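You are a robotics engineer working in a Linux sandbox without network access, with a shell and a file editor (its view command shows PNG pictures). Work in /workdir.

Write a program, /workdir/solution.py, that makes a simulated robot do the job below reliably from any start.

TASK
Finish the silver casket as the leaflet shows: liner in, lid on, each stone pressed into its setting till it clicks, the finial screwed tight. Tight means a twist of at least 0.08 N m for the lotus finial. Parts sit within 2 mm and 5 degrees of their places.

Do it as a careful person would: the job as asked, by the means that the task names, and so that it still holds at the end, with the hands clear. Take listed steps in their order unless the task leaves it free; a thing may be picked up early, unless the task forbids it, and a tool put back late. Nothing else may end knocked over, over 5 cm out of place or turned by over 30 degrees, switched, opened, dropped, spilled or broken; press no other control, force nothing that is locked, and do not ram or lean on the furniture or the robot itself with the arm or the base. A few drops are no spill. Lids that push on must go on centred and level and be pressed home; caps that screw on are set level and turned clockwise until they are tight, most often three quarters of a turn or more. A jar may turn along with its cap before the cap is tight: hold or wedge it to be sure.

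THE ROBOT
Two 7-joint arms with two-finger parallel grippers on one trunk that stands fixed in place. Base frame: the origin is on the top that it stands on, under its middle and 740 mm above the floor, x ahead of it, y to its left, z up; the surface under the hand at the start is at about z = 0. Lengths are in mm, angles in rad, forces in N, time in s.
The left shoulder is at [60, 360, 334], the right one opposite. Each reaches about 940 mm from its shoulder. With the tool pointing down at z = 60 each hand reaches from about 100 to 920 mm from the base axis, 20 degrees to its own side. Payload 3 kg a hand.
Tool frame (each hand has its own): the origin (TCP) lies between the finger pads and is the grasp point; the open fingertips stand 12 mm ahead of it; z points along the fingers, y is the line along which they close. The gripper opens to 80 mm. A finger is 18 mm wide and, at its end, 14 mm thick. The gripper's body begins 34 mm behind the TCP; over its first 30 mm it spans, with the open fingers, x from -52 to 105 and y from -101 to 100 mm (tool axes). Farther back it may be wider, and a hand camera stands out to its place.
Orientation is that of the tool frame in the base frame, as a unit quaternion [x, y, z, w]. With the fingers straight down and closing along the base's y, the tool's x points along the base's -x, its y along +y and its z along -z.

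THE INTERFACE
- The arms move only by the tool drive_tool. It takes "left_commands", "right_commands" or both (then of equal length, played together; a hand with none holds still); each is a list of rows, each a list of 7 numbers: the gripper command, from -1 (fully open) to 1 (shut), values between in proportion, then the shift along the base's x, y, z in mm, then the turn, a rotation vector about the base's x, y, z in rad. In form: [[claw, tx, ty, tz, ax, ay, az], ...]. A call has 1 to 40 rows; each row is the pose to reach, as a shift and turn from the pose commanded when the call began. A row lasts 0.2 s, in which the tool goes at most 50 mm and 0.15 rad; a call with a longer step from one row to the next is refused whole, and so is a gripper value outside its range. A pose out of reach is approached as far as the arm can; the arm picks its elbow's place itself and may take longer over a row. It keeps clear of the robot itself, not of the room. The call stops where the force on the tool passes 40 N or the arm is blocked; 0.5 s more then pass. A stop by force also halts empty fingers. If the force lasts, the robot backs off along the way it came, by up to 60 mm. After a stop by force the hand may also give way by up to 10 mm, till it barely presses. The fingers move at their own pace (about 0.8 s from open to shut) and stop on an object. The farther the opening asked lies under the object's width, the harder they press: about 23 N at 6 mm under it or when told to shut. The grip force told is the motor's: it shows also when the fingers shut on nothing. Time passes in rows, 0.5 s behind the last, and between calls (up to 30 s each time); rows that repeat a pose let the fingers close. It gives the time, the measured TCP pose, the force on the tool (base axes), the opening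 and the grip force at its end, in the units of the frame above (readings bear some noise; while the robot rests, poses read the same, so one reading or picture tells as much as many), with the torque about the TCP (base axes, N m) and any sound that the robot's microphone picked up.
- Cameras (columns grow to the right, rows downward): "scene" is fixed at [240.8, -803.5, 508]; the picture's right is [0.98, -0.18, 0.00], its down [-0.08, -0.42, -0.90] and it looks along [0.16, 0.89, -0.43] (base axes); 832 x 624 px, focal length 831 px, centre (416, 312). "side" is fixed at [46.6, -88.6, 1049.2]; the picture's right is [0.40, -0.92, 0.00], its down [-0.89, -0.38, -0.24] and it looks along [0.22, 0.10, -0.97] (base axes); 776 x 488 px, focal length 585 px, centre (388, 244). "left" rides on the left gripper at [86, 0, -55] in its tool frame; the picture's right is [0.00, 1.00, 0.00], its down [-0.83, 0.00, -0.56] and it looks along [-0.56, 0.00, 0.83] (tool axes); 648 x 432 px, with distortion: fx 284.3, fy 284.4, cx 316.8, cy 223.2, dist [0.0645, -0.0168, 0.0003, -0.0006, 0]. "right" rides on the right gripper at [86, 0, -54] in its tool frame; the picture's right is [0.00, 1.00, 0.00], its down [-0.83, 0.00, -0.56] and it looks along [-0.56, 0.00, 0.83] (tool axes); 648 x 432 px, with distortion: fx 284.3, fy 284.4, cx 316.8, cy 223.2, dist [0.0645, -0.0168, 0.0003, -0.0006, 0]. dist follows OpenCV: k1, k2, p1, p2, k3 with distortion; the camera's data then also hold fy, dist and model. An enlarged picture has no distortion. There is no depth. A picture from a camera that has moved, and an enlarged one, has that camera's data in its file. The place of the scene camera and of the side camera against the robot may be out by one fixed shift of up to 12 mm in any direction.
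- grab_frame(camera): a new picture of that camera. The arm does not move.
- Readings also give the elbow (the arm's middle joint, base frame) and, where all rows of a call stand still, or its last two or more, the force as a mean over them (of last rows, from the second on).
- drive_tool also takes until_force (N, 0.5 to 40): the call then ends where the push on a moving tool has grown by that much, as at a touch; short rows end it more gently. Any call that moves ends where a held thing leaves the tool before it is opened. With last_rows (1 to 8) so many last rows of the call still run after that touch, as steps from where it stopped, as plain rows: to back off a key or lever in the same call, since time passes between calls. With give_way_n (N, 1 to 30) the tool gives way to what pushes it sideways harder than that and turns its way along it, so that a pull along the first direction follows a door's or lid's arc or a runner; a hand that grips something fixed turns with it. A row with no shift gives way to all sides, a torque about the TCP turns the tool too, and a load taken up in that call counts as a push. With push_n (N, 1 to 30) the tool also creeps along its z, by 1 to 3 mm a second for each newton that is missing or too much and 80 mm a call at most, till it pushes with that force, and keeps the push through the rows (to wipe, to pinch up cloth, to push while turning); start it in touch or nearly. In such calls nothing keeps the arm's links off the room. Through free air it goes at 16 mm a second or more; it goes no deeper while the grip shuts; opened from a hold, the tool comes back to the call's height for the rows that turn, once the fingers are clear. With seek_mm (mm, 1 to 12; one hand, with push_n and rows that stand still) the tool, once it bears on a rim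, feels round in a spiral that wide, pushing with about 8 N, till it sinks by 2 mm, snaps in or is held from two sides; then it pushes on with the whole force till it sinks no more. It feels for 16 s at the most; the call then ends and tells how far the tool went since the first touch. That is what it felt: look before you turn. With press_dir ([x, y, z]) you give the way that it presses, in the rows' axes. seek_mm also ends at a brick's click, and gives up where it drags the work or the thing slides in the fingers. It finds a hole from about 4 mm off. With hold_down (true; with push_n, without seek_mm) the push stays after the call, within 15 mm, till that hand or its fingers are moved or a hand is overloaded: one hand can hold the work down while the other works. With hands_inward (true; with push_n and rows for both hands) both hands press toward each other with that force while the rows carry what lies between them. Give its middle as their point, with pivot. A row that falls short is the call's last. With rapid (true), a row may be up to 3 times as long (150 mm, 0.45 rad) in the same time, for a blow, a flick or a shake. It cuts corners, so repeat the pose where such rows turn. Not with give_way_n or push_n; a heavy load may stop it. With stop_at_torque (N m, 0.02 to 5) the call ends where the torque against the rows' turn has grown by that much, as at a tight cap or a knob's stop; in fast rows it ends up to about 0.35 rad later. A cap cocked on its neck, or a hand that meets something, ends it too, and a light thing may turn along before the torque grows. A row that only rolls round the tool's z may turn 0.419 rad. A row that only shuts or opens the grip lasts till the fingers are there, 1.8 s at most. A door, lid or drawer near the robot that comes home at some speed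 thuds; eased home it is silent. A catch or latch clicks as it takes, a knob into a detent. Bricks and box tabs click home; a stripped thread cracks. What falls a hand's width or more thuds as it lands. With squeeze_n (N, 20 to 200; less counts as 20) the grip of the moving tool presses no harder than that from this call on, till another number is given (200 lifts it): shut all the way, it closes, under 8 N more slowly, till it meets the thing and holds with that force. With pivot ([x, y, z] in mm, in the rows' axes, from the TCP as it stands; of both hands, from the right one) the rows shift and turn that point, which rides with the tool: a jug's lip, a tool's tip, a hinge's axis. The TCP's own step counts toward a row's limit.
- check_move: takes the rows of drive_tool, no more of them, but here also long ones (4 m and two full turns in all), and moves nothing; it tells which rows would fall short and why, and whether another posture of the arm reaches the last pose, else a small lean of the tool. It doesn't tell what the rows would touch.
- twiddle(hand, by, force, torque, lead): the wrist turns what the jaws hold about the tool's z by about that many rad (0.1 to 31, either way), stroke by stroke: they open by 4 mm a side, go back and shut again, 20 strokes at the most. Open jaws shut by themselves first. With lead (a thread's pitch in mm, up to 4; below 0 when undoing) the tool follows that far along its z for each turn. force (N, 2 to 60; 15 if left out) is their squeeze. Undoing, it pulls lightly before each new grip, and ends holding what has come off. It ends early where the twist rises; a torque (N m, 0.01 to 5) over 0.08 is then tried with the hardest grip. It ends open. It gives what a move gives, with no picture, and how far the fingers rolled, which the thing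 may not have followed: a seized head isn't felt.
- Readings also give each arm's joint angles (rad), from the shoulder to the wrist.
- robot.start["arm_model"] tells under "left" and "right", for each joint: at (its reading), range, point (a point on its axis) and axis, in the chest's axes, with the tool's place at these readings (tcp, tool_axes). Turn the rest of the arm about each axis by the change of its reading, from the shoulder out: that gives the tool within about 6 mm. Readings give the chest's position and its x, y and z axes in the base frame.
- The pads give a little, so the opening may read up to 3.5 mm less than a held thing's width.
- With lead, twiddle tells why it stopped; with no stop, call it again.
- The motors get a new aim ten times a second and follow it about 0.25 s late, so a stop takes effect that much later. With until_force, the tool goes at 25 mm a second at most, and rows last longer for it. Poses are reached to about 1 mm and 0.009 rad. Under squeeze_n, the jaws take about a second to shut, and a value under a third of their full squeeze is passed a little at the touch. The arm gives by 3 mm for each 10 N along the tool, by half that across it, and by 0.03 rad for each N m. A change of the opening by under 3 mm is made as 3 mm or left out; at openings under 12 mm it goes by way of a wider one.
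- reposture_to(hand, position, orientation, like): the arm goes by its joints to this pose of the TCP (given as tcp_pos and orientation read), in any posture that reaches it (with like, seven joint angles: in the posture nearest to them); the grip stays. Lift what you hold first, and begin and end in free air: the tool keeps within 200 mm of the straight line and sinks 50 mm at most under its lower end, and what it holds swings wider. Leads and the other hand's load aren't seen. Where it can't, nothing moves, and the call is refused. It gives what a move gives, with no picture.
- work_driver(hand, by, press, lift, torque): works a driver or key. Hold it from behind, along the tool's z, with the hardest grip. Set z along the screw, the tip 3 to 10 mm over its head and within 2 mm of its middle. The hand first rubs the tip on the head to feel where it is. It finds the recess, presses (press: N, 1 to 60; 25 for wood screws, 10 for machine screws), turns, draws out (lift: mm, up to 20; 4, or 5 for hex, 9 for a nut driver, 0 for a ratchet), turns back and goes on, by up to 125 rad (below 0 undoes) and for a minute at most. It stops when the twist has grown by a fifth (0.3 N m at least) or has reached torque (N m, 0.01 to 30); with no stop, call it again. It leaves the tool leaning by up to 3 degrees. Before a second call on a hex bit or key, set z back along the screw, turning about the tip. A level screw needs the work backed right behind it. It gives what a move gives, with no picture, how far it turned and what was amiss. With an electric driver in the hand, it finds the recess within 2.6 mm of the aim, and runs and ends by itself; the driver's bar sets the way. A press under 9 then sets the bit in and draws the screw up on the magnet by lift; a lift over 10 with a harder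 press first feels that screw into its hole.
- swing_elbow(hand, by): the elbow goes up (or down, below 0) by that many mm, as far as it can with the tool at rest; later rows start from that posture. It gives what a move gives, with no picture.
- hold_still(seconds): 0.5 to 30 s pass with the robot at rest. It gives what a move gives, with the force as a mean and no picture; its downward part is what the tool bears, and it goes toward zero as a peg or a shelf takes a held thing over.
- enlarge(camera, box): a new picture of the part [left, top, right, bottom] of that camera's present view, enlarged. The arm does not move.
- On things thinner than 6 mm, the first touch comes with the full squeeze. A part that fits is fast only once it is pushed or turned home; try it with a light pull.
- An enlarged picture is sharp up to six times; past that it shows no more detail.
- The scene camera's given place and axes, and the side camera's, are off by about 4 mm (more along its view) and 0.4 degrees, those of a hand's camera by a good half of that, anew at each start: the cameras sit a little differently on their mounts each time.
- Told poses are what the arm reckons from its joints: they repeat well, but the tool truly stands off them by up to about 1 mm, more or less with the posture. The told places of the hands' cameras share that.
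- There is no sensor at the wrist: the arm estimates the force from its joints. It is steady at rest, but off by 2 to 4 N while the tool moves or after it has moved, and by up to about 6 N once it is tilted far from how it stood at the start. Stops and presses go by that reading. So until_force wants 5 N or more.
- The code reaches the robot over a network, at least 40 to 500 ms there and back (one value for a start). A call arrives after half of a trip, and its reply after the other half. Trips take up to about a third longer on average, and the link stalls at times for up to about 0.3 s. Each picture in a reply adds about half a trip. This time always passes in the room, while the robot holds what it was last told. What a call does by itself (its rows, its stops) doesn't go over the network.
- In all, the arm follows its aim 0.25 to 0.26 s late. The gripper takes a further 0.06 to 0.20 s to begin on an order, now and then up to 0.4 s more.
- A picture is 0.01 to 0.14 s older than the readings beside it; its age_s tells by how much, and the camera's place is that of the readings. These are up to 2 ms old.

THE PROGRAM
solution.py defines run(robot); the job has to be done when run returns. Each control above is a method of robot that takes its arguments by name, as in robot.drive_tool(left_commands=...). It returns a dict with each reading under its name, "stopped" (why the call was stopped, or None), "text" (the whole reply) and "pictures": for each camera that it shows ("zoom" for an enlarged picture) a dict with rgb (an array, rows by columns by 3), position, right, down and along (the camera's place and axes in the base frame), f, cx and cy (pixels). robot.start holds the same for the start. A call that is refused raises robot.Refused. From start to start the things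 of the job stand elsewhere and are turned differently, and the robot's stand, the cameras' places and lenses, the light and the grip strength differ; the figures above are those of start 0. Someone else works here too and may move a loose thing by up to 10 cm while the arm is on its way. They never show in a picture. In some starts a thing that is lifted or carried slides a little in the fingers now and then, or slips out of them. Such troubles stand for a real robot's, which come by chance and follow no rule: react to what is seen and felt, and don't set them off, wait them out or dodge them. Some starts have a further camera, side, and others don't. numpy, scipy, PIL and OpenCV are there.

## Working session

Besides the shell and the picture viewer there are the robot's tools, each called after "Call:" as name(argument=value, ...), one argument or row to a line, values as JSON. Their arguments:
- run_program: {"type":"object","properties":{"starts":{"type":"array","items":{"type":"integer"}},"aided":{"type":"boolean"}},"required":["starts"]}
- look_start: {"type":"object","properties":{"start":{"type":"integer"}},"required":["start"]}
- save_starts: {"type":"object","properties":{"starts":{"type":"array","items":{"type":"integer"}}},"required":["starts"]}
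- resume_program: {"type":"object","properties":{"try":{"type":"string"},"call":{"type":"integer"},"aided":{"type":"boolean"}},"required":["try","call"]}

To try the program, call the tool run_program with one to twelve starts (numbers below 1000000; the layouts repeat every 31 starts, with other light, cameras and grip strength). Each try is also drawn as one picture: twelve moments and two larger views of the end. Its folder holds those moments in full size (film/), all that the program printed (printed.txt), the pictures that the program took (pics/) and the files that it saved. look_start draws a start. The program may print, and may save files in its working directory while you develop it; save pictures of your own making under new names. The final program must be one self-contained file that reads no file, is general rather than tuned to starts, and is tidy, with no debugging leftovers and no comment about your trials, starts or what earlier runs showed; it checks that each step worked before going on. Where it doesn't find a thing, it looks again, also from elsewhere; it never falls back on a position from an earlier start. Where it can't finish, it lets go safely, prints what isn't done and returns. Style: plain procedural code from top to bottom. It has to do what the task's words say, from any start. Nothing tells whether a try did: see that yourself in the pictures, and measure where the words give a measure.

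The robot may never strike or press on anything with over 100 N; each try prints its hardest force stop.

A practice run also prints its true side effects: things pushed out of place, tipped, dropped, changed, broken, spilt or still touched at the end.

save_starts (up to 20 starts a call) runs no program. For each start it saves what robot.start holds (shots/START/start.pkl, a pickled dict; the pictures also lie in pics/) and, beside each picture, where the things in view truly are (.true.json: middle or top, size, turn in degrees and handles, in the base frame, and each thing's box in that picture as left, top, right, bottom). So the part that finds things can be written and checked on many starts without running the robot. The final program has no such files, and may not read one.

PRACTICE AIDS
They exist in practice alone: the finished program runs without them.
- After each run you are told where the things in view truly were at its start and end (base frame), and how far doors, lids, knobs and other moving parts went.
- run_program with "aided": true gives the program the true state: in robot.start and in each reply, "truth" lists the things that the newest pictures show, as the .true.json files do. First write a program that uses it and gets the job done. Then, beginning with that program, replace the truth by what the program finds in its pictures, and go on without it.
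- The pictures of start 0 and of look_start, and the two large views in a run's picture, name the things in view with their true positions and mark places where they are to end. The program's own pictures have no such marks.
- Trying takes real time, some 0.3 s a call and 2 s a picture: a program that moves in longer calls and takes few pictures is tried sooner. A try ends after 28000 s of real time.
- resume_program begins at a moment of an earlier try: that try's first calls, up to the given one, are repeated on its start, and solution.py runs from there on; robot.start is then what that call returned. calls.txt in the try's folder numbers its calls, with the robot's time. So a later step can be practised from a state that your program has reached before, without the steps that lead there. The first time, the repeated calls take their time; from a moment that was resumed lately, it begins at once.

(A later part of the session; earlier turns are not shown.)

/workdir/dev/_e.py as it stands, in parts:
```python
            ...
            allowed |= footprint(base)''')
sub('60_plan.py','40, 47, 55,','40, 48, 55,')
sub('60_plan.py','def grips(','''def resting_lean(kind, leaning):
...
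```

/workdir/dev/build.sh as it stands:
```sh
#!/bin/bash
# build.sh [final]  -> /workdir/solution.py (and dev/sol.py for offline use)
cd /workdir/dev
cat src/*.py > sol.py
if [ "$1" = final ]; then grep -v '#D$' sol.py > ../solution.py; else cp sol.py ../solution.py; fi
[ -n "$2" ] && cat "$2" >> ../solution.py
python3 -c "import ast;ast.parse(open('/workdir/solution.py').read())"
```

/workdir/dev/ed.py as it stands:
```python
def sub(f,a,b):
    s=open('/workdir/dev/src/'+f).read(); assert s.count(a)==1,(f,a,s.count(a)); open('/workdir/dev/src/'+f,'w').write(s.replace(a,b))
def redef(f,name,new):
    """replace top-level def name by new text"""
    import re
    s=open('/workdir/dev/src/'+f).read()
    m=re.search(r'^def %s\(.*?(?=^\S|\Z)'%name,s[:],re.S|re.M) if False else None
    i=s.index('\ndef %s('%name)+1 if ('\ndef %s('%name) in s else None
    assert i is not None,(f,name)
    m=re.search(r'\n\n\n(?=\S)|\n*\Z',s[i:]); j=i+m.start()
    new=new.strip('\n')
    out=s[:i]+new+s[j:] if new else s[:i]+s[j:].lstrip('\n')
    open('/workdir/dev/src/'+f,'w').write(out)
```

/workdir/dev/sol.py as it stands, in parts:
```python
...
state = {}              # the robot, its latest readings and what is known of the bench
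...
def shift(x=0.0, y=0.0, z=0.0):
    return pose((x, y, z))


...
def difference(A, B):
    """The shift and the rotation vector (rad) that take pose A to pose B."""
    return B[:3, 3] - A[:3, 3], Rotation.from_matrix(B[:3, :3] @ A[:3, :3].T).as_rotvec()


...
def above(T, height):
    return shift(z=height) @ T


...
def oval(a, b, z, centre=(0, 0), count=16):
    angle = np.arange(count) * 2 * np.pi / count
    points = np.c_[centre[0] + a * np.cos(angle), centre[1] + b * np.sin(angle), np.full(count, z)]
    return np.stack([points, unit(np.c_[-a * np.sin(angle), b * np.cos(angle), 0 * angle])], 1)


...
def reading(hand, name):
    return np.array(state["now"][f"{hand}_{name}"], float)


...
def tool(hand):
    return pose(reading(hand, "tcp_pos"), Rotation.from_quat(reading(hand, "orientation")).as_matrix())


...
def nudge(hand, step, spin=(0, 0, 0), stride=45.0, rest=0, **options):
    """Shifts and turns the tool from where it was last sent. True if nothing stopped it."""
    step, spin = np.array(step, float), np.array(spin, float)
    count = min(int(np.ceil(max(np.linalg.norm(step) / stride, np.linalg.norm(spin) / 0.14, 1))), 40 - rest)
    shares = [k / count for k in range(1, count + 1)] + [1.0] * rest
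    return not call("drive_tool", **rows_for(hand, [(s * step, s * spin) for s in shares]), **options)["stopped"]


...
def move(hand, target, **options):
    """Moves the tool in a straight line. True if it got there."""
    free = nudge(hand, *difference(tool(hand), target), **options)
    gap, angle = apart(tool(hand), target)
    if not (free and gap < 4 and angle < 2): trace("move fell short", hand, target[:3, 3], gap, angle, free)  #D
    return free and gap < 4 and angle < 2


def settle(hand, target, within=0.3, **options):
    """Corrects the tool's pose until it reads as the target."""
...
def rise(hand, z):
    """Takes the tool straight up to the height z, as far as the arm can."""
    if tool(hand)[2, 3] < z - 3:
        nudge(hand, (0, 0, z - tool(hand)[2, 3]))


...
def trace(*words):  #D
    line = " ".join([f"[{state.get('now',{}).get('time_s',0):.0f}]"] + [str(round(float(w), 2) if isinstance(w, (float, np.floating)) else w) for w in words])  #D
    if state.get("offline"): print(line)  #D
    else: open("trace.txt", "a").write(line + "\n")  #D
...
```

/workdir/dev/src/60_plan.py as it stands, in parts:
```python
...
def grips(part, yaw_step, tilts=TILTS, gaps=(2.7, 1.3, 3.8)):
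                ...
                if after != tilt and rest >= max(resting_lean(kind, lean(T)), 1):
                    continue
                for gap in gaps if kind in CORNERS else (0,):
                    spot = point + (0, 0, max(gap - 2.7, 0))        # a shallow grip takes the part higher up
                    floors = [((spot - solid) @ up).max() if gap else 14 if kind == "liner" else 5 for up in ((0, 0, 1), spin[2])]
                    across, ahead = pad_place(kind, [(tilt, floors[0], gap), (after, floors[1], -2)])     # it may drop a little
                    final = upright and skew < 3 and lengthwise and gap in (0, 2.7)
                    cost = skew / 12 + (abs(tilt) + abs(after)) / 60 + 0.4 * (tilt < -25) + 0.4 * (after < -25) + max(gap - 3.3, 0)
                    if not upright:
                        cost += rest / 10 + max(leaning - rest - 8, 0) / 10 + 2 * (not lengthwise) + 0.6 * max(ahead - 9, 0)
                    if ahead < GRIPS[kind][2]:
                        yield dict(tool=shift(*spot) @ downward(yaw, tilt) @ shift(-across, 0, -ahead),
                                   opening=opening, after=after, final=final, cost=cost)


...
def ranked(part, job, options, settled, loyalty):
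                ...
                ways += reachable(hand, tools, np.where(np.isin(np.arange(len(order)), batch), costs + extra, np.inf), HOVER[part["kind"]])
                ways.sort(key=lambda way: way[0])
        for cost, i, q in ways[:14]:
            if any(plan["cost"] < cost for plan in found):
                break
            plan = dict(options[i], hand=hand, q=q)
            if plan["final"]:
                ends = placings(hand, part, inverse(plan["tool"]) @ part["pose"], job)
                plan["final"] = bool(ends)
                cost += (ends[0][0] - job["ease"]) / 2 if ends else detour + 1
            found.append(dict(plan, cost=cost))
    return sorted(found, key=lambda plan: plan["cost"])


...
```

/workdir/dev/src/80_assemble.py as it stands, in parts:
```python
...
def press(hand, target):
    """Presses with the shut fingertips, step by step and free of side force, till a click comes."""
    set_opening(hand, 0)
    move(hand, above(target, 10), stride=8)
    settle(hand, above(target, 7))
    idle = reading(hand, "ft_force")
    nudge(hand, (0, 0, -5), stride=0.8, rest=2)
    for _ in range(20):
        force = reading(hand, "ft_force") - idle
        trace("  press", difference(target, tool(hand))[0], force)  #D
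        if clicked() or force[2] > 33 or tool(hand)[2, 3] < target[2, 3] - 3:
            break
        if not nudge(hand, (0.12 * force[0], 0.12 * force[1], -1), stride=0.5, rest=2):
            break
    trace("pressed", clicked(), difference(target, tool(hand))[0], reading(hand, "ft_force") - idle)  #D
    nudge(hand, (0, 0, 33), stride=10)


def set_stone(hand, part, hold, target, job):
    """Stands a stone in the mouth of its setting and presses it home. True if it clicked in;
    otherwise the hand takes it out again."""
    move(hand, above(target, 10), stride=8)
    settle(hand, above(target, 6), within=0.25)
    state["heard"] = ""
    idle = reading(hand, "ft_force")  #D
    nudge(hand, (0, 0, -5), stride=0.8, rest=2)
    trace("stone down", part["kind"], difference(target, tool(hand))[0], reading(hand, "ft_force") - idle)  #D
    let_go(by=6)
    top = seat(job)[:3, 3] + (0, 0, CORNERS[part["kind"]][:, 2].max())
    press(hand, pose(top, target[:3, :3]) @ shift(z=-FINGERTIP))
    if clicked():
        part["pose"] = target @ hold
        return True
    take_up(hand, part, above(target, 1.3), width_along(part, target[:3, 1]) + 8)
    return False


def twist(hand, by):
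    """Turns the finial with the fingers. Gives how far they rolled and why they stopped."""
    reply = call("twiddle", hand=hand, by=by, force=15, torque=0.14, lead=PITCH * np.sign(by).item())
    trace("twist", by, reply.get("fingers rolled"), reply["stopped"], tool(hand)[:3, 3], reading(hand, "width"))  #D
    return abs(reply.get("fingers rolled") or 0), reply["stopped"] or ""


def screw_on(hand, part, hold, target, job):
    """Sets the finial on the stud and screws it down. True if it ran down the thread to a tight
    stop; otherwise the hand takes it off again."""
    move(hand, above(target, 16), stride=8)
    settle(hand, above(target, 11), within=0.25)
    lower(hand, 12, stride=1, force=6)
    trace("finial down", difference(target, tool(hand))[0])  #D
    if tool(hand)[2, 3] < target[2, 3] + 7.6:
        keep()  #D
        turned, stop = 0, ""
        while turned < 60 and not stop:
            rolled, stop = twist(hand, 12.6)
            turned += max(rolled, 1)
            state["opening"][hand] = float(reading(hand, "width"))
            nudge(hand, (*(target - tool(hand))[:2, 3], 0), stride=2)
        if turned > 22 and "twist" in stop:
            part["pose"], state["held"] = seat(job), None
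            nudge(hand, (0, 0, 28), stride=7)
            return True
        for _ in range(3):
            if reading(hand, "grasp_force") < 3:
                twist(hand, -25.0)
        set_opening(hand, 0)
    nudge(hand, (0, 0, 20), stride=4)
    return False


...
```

View /workdir/v/a.png

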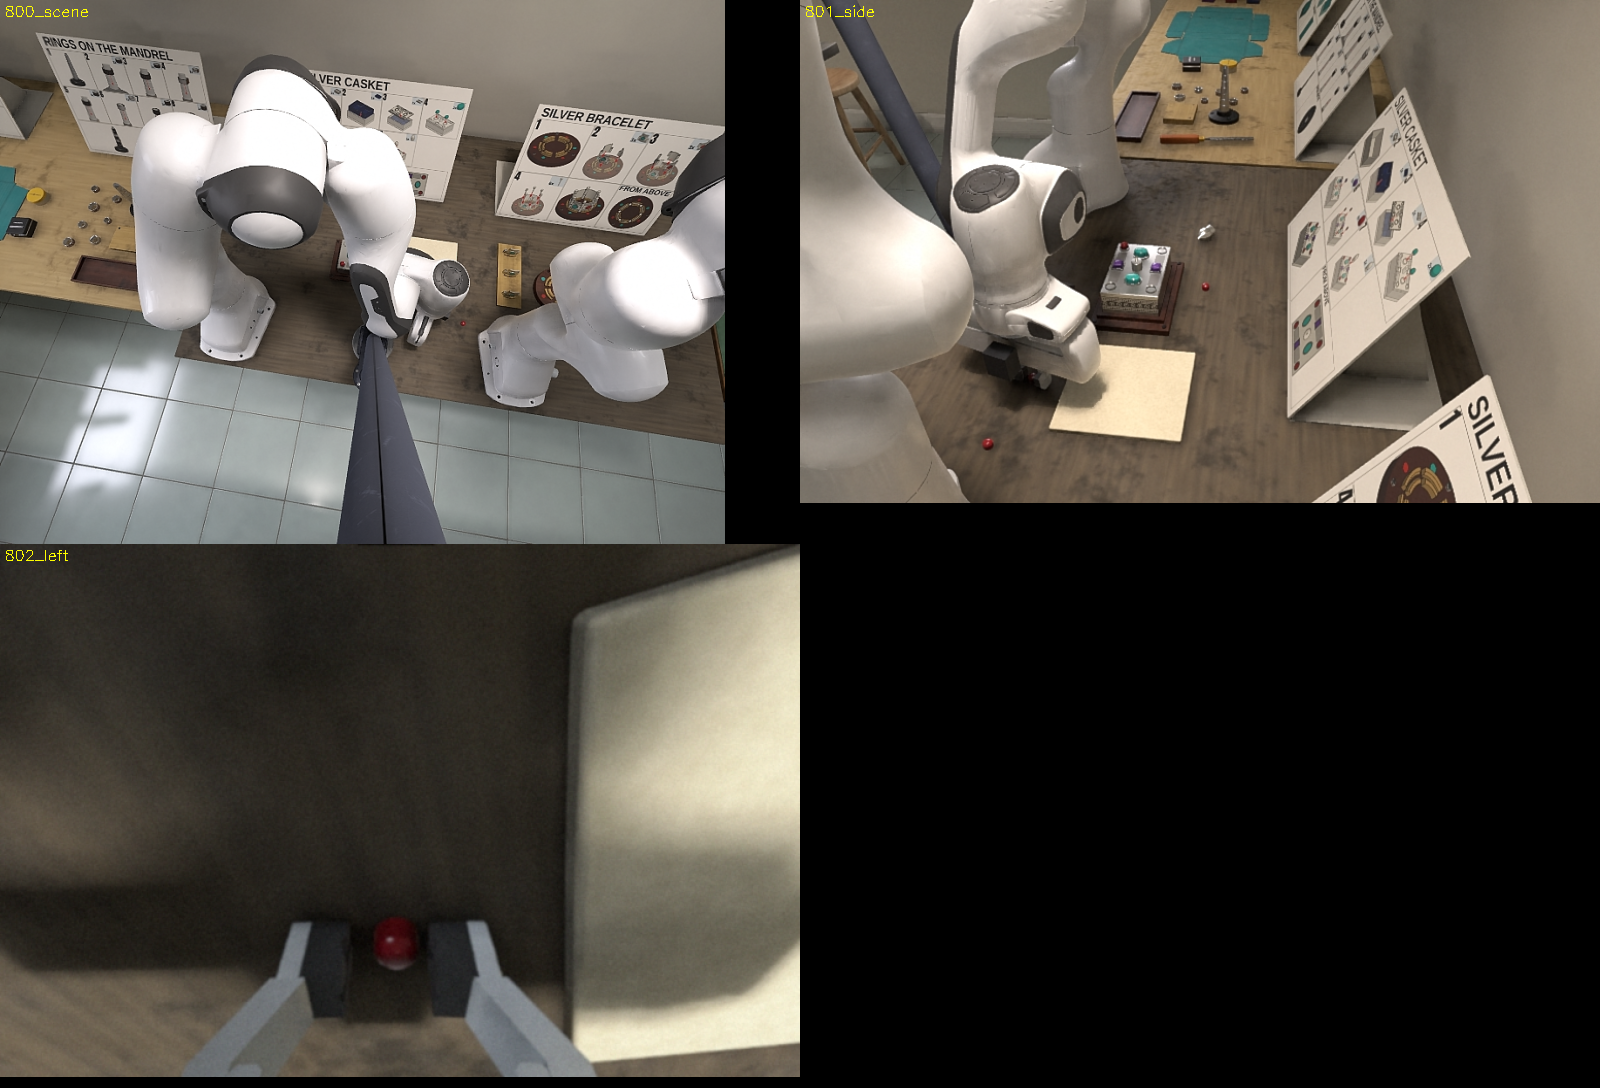

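```bash
cd /workdir; cat > dev/sum.sh <<'E'
#!/bin/bash
# sum.sh RUN : counts of notable trace events
for d in /workdir/runs/$1_start*; do t=$d/trace.txt; [ -f $t ] || continue
echo "$(basename $d) surv $(grep -c '] survey' $t) slip $(grep -c 'slipped' $t) down $(grep -c 'put down' $t) travelfail $(grep -c 'travel failed' $t) noswing $(grep -c 'no clear swing' $t) refused $(grep -c 'swing refused' $t) short $(grep -c 'fell short' $t) pressF $(grep -c 'pressed False' $t) blocked $(grep -c 'blocked\|grip lost' $t) None $(grep -c 'plan.*None' $t) slid>1.6 $(awk '/ slid /{v=$NF<0?-$NF:$NF; if(v>=1.6)n++}END{print n+0}' $t) thud $(grep -c 'thud' $t) pop $(grep -c 'pop' $t) maxpress $(awk '/pressed/{gsub(/[][]/," "); if($NF>m)m=$NF}END{print m}' $t)"
done
E
chmod +x dev/sum.sh; dev/sum.sh 037; dev/sum.sh 031; grep -h "twist\|finial down" runs/037_start{43,58,32,33}/trace.txt | cut -c1-170
```

```text
037_start32 surv 1 slip 0 down 12 travelfail 0 noswing 0 refused 2 short 0 pressF 0 blocked 0 None 0 slid>1.6 0 thud 0 pop 0 maxpress 15.
037_start33 surv 2 slip 0 down 5 travelfail 3 noswing 3 refused 11 short 0 pressF 1 blocked 0 None 0 slid>1.6 0 thud 0 pop 0 maxpress 33.7
037_start34 surv 3 slip 2 down 9 travelfail 1 noswing 4 refused 2 short 0 pressF 1 blocked 0 None 0 slid>1.6 0 thud 0 pop 0 maxpress 33.4
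037_start35 surv 1 slip 0 down 6 travelfail 0 noswing 1 refused 1 short 0 pressF 0 blocked 0 None 0 slid>1.6 0 thud 0 pop 0 maxpress 15.3
037_start36 surv 1 slip 0 down 4 travelfail 0 noswing 0 refused 0 short 0 pressF 0 blocked 0 None 0 slid>1.6 0 thud 0 pop 0 maxpress 18.5
037_start37 surv 2 slip 0 down 9 travelfail 0 noswing 4 refused 0 short 0 pressF 0 blocked 0 None 0 slid>1.6 2 thud 0 pop 0 maxpress 15.1
037_start39 surv 1 slip 0 down 6 travelfail 0 noswing 1 refused 2 short 0 pressF 0 blocked 0 None 0 slid>1.6 0 thud 0 pop 0 maxpress 19.3
037_start40 surv 3 slip 0 down 7 travelfail 0 noswing 1 refused 1 short 0 pressF 2 blocked 0 None 0 slid>1.6 0 thud 0 pop 1 maxpress 34.7
037_start41 surv 1 slip 0 down 10 travelfail 0 noswing 2 refused 5 short 0 pressF 0 blocked 0 None 0 slid>1.6 0 thud 0 pop 0 maxpress 14.2
037_start43 surv 2 slip 0 down 8 travelfail 0 noswing 4 refused 0 short 0 pressF 0 blocked 0 None 0 slid>1.6 0 thud 0 pop 0 maxpress 15.6
037_start58 surv 3 slip 0 down 7 travelfail 0 noswing 2 refused 1 short 0 pressF 0 blocked 0 None 0 slid>1.6 0 thud 0 pop 0 maxpress 16.2
037_start90 surv 0 slip 0 down 0 travelfail 0 noswing 0 refused 0 short 0 pressF 0 blocked 0 None 0 slid>1.6 0 thud 0 pop 0 maxpress 
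031_start0 surv 1 slip 0 down 7 travelfail 0 noswing 4 refused 1 short 0 pressF 0 blocked 0 None 0 slid>1.6 0 thud 0 pop 0 maxpress 18.8
031_start12 surv 3 slip 0 down 12 travelfail 0 noswing 4 refused 0 short 0 pressF 0 blocked 1 None 0 slid>1.6 0 thud 0 pop 0 maxpress 
031_start13 surv 2 slip 1 down 4 travelfail 0 noswing 4 refused 0 short 0 pressF 0 blocked 0 None 0 slid>1.6 0 thud 1 pop 0 maxpress 14.9
031_start23 surv 1 slip 0 down 7 travelfail 1 noswing 5 refused 0 short 0 pressF 1 blocked 0 None 0 slid>1.6 0 thud 0 pop 0 maxpress 34.4
031_start24 surv 1 slip 0 down 4 travelfail 0 noswing 3 refused 1 short 0 pressF 0 blocked 0 None 0 slid>1.6 0 thud 0 pop 0 maxpress 15.4
031_start25 surv 2 slip 0 down 9 travelfail 0 noswing 3 refused 0 short 0 pressF 0 blocked 0 None 0 slid>1.6 0 thud 0 pop 0 maxpress 26.1
031_start26 surv 1 slip 0 down 7 travelfail 0 noswing 1 refused 0 short 0 pressF 0 blocked 0 None 0 slid>1.6 0 thud 0 pop 0 maxpress 15.6
031_start27 surv 1 slip 0 down 0 travelfail 17 noswing 34 refused 0 short 17 pressF 0 blocked 0 None 0 slid>1.6 0 thud 0 pop 0 maxpress 
031_start28 surv 1 slip 0 down 16 travelfail 64 noswing 14 refused 105 short 4 pressF 0 blocked 0 None 0 slid>1.6 0 thud 0 pop 0 maxpress 
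031_start29 surv 5 slip 3 down 9 travelfail 0 noswing 5 refused 1 short 0 pressF 0 blocked 0 None 0 slid>1.6 0 thud 1 pop 0 maxpress 20.6
031_start30 surv 4 slip 1 down 2 travelfail 0 noswing 4 refused 0 short 1 pressF 0 blocked 0 None 3 slid>1.6 0 thud 0 pop 0 maxpress 10.8
031_start7 surv 4 slip 2 down 10 travelfail 1 noswing 5 refused 1 short 0 pressF 0 blocked 1 None 0 slid>1.6 0 thud 0 pop 0 maxpress 15.5
[1494] finial down [1.4  0.03 4.73]
[1544] twist 12.6 12.6 None [261.8 258.9  95.4] 32.0
[1593] twist 12.6 12.6 None [262.1 258.9  94.3] 32.0
[1641] twist 12.6 11.55 the twist at the wrist rose to the torque asked for [262.6 259.3  93.9] 32.0
[1459] finial down [-0.19  0.35  6.41]
[1507] twist 12.6 12.6 None [262.9  60.9  98.4] 32.2
[1555] twist 12.6 12.6 None [264.2  61.   99.1] 31.8
[1604] twist 12.6 12.6 None [264.2  60.   98.3] 31.8
[1625] twist 12.6 0.21 the twist at the wrist rose to the torque asked for [264.4  58.1  97.7] 31.8
[1457] finial down [-0.11  0.48  7.9 ]
[1522] finial down [ 0.06 -0.42  5.46]
[1569] twist 12.6 12.6 None [263.3  60.6  96.9] 31.9
[1618] twist 12.6 12.6 None [263.5  60.4  95.5] 32.2
[1675] twist 12.6 11.89 the twist at the wrist rose to the torque asked for [263.5  60.8  94.8] 32.2
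[1407] finial down [ 0.6  -0.19  4.81]
[1448] twist 12.6 12.6 None [265.1  60.2  97.5] 31.9
[1498] twist 12.6 12.6 None [264.3  60.6  95.9] 31.9
[1557] twist 12.6 11.85 the twist at the wrist rose to the torque asked for [264.8  60.1  94.7] 32.0
```

```bash
cd /workdir; for r in 037_start33 037_start34 037_start40 031_start23; do echo "== $r"; grep -v "  press \|swivel\|truth err stone" runs/$r/trace.txt | grep -B5 -A5 "pressed False" | sed 's/  */ /g' | cut -c1-130; done
```

```text
== 037_start33
[1060] gripped garnet width 10.8 off [-0.08 -0.05 0.45]
[1074] shape lid [263.88 57.86 45.65 90.64 0.22] [0.64, 0.64, 0.64]
[1074] truth err lid [ 0.93 -1.17 -0.35] yaw -0.36 tilt 0
[1074] in hand garnet slid -0.29
[1087] stone down garnet [ 0.27 -0.38 3.01] [-0.3 1.6 4.9]
[1123] pressed False [-0.02 -0.87 1.83] [-0.4 1.8 33.7]
[1132] gripped garnet width 9.1 off [-0.33 0.52 -0.39]
[1135] ways down [(-2.3, 425, -178), (-2.3, 426, -179), (-2.3, 427, -179), (-2.3, 427, -178)] 4
[1150] put down [ 425.85 -178.01 0. -64.45 0. ] tilt 0
[1150] plan garnet [ 425.85 -178.01 5. ] ('l', 0.4, True, 240, 0, 0, 22)
[1163] stone garnet [ 425.81 -173.96 5.6 -179.92 90.01] [(1, -3, 0.63), (174, -4, 0.67), (90, 32, 0.93), (90, 23, 0.93), (160, -16
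== 037_start34
[872] gripped amethyst width 11.8 off [ 0.24 0.15 -0.25]
[885] shape lid [211.43 112.39 45.97 90.07 0.27] [0.83]
[885] truth err lid [-0.64 1.39 -0.03] yaw 0.07 tilt 0
[885] in hand amethyst slid 0.52
[897] stone down amethyst [-0.44 0.76 3.13] [-1.1 -2.9 5.9]
[936] pressed False [-0.19 -0.05 3.07] [-1.1 -3.2 33.4]
[948] gripped amethyst width 11.8 off [ 0.06 -0.74 -0.07]
[951] ways down [(-2.6, 365, -32), (-2.4, 318, 267), (-2.4, 318, 267), (-2.4, 319, 268)] 4
[967] put down [366.54 -31.72 0. 109.81 0. ] tilt 0
[967] plan amethyst [366.54 -31.72 5. ] ('r', 0.2, True, 20, 0, 0, 23)
[978] stone amethyst [ 364.22 -32.57 0.05 -160.37 0.23] [(0, 29, 0.99), (179, -1, 0.69), (76, -11, 0.62), (0, 17, 0.99), (119, -32
== 037_start40
[940] gripped garnet width 10.5 off [-0.05 0.09 0.07]
[951] shape lid [262.08 61.33 45.98 89.61 0.11] [0.84]
[951] truth err lid [-0.93 2.36 -0.02] yaw -0.39 tilt 0
[951] in hand garnet slid -0.34
[959] stone down garnet [0.15 0.15 2.61] [-1.1 1.5 6.2]
[994] pressed False [0.02 0.15 1.56] [-2. 3. 34.7]
[1004] gripped garnet width 11.8 off [-0.35 -0.25 0.21]
[1007] ways down [(-2.1, 419, -166), (-1.9, 417, -166), (-1.8, 413, 52), (-1.6, 407, -24)] 4
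[1024] put down [ 418.3 -167.1 0. -130.19 0. ] tilt 0
[1024] plan garnet [ 418.3 -167.1 5. ] ('l', 0.8, True, 255, 0, 0, 22)
[1039] stone garnet [ 416. -166.68 -0.28 -10.1 0.24] [(0, 26, 0.98), (178, 19, 0.88), (91, -3, 0.73), (0, 13, 0.98), (178, 9, 0.88
--
[1129] gripped garnet width 10.5 off [ 0.2 -0.24 0.18]
[1140] shape lid [261.93 61.38 45.84 89. 0.22] [0.87]
[1140] truth err lid [-1.13 1.41 -0.16] yaw -0.0 tilt 0
[1140] in hand garnet slid -0.85
[1152] stone down garnet [-0.46 -0.31 2.8 ] [0. 2.1 6.8]
[1185] pressed False [ 0.91 -1.31 1.68] [-1. 2.7 33.2]
[1186] !! drive_tool snap stopped in row 3 (left hand): the force on the tool passed its limit at 49 N (the readings are from 
[1186] plan garnet [ 106. -206. 5.] ('l', 6.2, False, 30, 40, 40, 22)
[1205] stone garnet [ 108.71 -205.62 -0.45 5.15 0.41] [(0, 19, 0.97), (179, 3, 0.82), (90, -28, 0.55), (1, 6, 0.97), (179, -7, 0.8
[1205] truth err garnet [ 0.69 0.35 -0.45] yaw 12.15 tilt 0
[1205] plan garnet [ 108.69 -205.65 4.55] ('l', 6.2, False, 30, 40, 40, 22)
== 031_start23
[564] gripped turquoise width 20.2 off [-0.01 0.38 0.11]
[576] shape lid [264.62 58.94 45.19 89.69 0.59] [0.75, 0.74, 0.75]
[576] truth err lid [ 0.58 -0.9 -0.81] yaw -0.31 tilt 0
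[576] in hand turquoise slid -0.24
[588] stone down turquoise [-0.36 -0.33 2.34] [-0.5 -0.1 4.4]
[622] pressed False [0.07 0.46 1.3 ] [-1.7 3.8 34.4]
[624] !! drive_tool snap 
[624] plan amethyst [404. 66. 5.] ('r', 4.3, True, 360, 0, 0, 23)
[644] stone amethyst [402.71 67.13 0.27 -78.08 0.17] [(0, 31, 0.99), (178, 13, 0.79), (57, -7, 0.69), (0, 20, 0.99), (178, 2, 0.78
[644] truth err amethyst [-0.28 0.11 0.27] yaw -0.08 tilt 0
[644] plan amethyst [402.72 67.11 5.27] ('r', 4.6, True, 12, 0, 0, 23)
```

```bash
cd /workdir; python3 - <<'E'
import glob,re,numpy as np
rows=[]
for f in glob.glob('runs/03[157]_start*/trace.txt'):
    L=open(f).read().split('\n'); cur=None
    for l in L:
        n=[float(x) for x in re.findall(r'-?\d+\.\d*',l)]
        if 'in hand' in l and 'slid' in l: slid=n[-1]
        if 'stone down' in l: cur=(l.split()[3][:3],n,slid); first=None
        if '  press ' in l and cur and first is None: first=n
        if 'pressed' in l and cur: rows.append((cur[1][2],cur[1][5],cur[0],cur[2],'True' in l,n[-1],n[2],first[2],first[5])); cur=None
rows.sort(key=lambda r:-r[1])
print(len(rows))
for r in rows[:42]: print('h %.1f F %.1f %s slid %.1f ok %s Fclick %.1f hend %.1f | first press h %.1f F %.1f'%r)
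a=np.array([(r[0],r[1],r[5]) for r in rows[42:]]); print(np.percentile(a,[0,10,50,90,100],axis=0))
E
```

```text
176
h 4.7 F 10.8 ame slid -1.4 ok True Fclick 13.0 hend 0.6 | first press h 2.1 F 0.5
h 3.5 F 7.9 gar slid -0.5 ok True Fclick 12.4 hend 0.2 | first press h 2.3 F 0.1
h 2.7 F 7.4 gar slid -0.4 ok True Fclick 12.0 hend 0.2 | first press h 2.6 F 0.5
h 3.1 F 7.1 ame slid 0.6 ok True Fclick 14.0 hend 0.2 | first press h 1.6 F 0.1
h 3.0 F 7.0 tur slid 0.2 ok True Fclick 10.4 hend 0.3 | first press h 2.6 F -0.6
h 2.8 F 6.8 gar slid -0.8 ok False Fclick 33.2 hend 1.7 | first press h 2.5 F 0.4
h 3.5 F 6.6 tur slid 0.7 ok True Fclick 12.7 hend 0.2 | first press h 2.2 F 0.4
h 2.5 F 6.4 gar slid 1.1 ok True Fclick 11.2 hend -0.2 | first press h 2.1 F -0.9
h 2.9 F 6.3 gar slid 0.1 ok True Fclick 15.2 hend 0.1 | first press h 2.2 F 0.8
h 3.3 F 6.2 tur slid 0.4 ok True Fclick 18.8 hend -0.1 | first press h 2.2 F 0.1
h 2.6 F 6.2 gar slid -0.3 ok False Fclick 34.7 hend 1.6 | first press h 2.8 F -0.1
h 2.7 F 6.0 gar slid -0.4 ok True Fclick 15.9 hend 0.6 | first press h 2.1 F 1.3
h 3.1 F 5.9 ame slid 0.5 ok False Fclick 33.4 hend 3.1 | first press h 3.5 F 3.3
h 3.1 F 5.9 ame slid -0.6 ok True Fclick 7.7 hend 0.5 | first press h 2.5 F -0.1
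h 1.2 F 5.8 ame slid -0.1 ok True Fclick 19.3 hend 0.0 | first press h 1.8 F 2.4
h 3.1 F 5.8 gar slid -0.3 ok True Fclick 15.4 hend 0.3 | first press h 2.3 F 3.1
h 2.5 F 5.8 gar slid 0.2 ok True Fclick 11.8 hend 0.1 | first press h 2.6 F 0.1
h 2.9 F 5.5 ame slid -1.1 ok True Fclick 15.0 hend 0.2 | first press h 2.0 F 1.0
h 1.6 F 5.5 tur slid -0.4 ok True Fclick 14.2 hend 0.7 | first press h 2.1 F 1.4
h 3.0 F 5.5 ame slid 0.2 ok True Fclick 16.4 hend 0.7 | first press h 2.2 F -0.6
h 2.7 F 5.2 gar slid -0.7 ok True Fclick 16.5 hend -0.1 | first press h 2.2 F 1.7
h 3.1 F 5.2 tur slid -0.9 ok True Fclick 13.8 hend 0.3 | first press h 2.5 F 1.8
h 2.9 F 5.1 gar slid 1.1 ok True Fclick 12.2 hend 0.1 | first press h 2.4 F -0.3
h 3.0 F 4.9 gar slid -0.3 ok False Fclick 33.7 hend 1.8 | first press h 2.8 F 4.3
h 1.8 F 4.8 ame slid -0.4 ok True Fclick 12.3 hend 0.2 | first press h 1.9 F -0.3
h 1.9 F 4.7 ame slid -0.4 ok True Fclick 13.2 hend 0.4 | first press h 2.4 F -1.1
h 1.5 F 4.5 ame slid 0.3 ok True Fclick 12.7 hend 0.3 | first press h 1.5 F 0.9
h 2.3 F 4.4 tur slid -0.2 ok False Fclick 34.4 hend 1.3 | first press h 2.1 F 0.7
h 1.7 F 4.4 tur slid 0.4 ok True Fclick 14.9 hend 0.2 | first press h 2.3 F 2.0
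h 2.7 F 4.3 gar slid 0.4 ok True Fclick 26.1 hend 0.1 | first press h 2.3 F -0.1
h 1.5 F 4.2 tur slid 0.8 ok True Fclick 13.9 hend 0.2 | first press h 2.2 F 0.2
h 1.6 F 4.0 tur slid -0.3 ok True Fclick 12.5 hend 0.3 | first press h 1.9 F -0.9
h 1.4 F 4.0 tur slid 0.7 ok True Fclick 14.2 hend 0.4 | first press h 2.4 F -0.1
h 1.8 F 3.9 tur slid 0.3 ok True Fclick 14.0 hend 0.5 | first press h 2.3 F 0.5
h 2.2 F 3.9 tur slid 0.1 ok True Fclick 15.1 hend 0.3 | first press h 2.4 F 1.1
h 1.7 F 3.8 gar slid -0.4 ok True Fclick 14.8 hend 0.7 | first press h 2.4 F 1.0
h 2.8 F 3.8 gar slid 0.5 ok True Fclick 11.9 hend 0.2 | first press h 2.4 F -1.6
h 1.6 F 3.6 ame slid 0.1 ok True Fclick 16.0 hend 0.4 | first press h 1.8 F 0.6
h 1.7 F 3.5 tur slid 0.7 ok True Fclick 15.6 hend 0.6 | first press h 2.2 F 1.8
h 1.6 F 3.5 gar slid 0.7 ok True Fclick 10.8 hend 0.8 | first press h 2.1 F 0.0
h 1.7 F 3.3 tur slid 0.6 ok True Fclick 14.3 hend 0.8 | first press h 2.0 F 0.1
h 1.8 F 3.2 gar slid 0.5 ok True Fclick 12.6 hend 0.7 | first press h 2.1 F 0.9
[[ 0.74  -1.     8.8  ]
 [ 1.003 -0.37  11.36 ]
 [ 1.45   0.9   13.35 ]
 [ 1.94   2.5   15.67 ]
 [ 2.72   3.2   34.5  ]]
```

```bash
cd /workdir/dev; cat > _a.py <<'E'
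from ed import *
sub('60_plan.py','''                plan["final"] = bool(ends)
                cost += (ends[0][0] - job["ease"]) / 2 if ends else detour + 1
''','''                effort = (ends[0][0] - job["ease"]) / 2 if ends else np.inf
                plan["final"] = effort < detour
                cost += min(effort, detour)
''')
sub('60_plan.py','''                    if not upright:
                        cost += rest''','''                    if upright:
                        cost += 0.3 * (gap == 1.3)
                    else:
                        cost += rest''')
sub('80_assemble.py','''def set_stone(hand''','''def feel_in(hand, target):
    """Lowers the held stone into the mouth of its setting, trying round about while it lands on the rim."""
    move(hand, above(target, 10), stride=8)
    for aside in [(0, 0, 0), *oval(1, 1, 0, count=6)[[0, 3, 1, 4, 2, 5], 0], (0, 0, 0)]:
        rise(hand, target[2, 3] + 8)
        settle(hand, shift(*aside) @ above(target, 6), within=0.25)
        idle = reading(hand, "ft_force")
        nudge(hand, (0, 0, -5), stride=0.8, rest=2)
        trace("stone down", aside, difference(target, tool(hand))[0], reading(hand, "ft_force") - idle)  #D
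        if tool(hand)[2, 3] < target[2, 3] + 2.2 or reading(hand, "ft_force")[2] < idle[2] + 3.5:
            break


def set_stone(hand''')
sub('80_assemble.py','''    move(hand, above(target, 10), stride=8)
    settle(hand, above(target, 6), within=0.25)
    state["heard"] = ""
    idle = reading(hand, "ft_force")  #D
    nudge(hand, (0, 0, -5), stride=0.8, rest=2)
    trace("stone down", part["kind"], difference(target, tool(hand))[0], reading(hand, "ft_force") - idle)  #D
''','''    state["heard"] = ""
    feel_in(hand, target)
''')
sub('80_assemble.py','''        turned, stop = 0, ""
        while turned < 60 and not stop:
            rolled, stop = twist(hand, 12.6)
            turned += max(rolled, 1)
''','''        turned, rolled, stop = 0, 0, ""
        while turned < 60 and not (stop and rolled < 1.5):      # a true stop comes again at once
            rolled, stop = twist(hand, 12.6)
            turned += max(rolled, 1)
''')
E
python3 _a.py; ./build.sh dev; timeout 500 python3 t_seq.py 28 10 12 | cut -c1-300
```

```text
28 34s 
10 26s 
12 38s fin (174,217)r22:-10>-10w80 (307,-42)l7:-27>55 r0;
```

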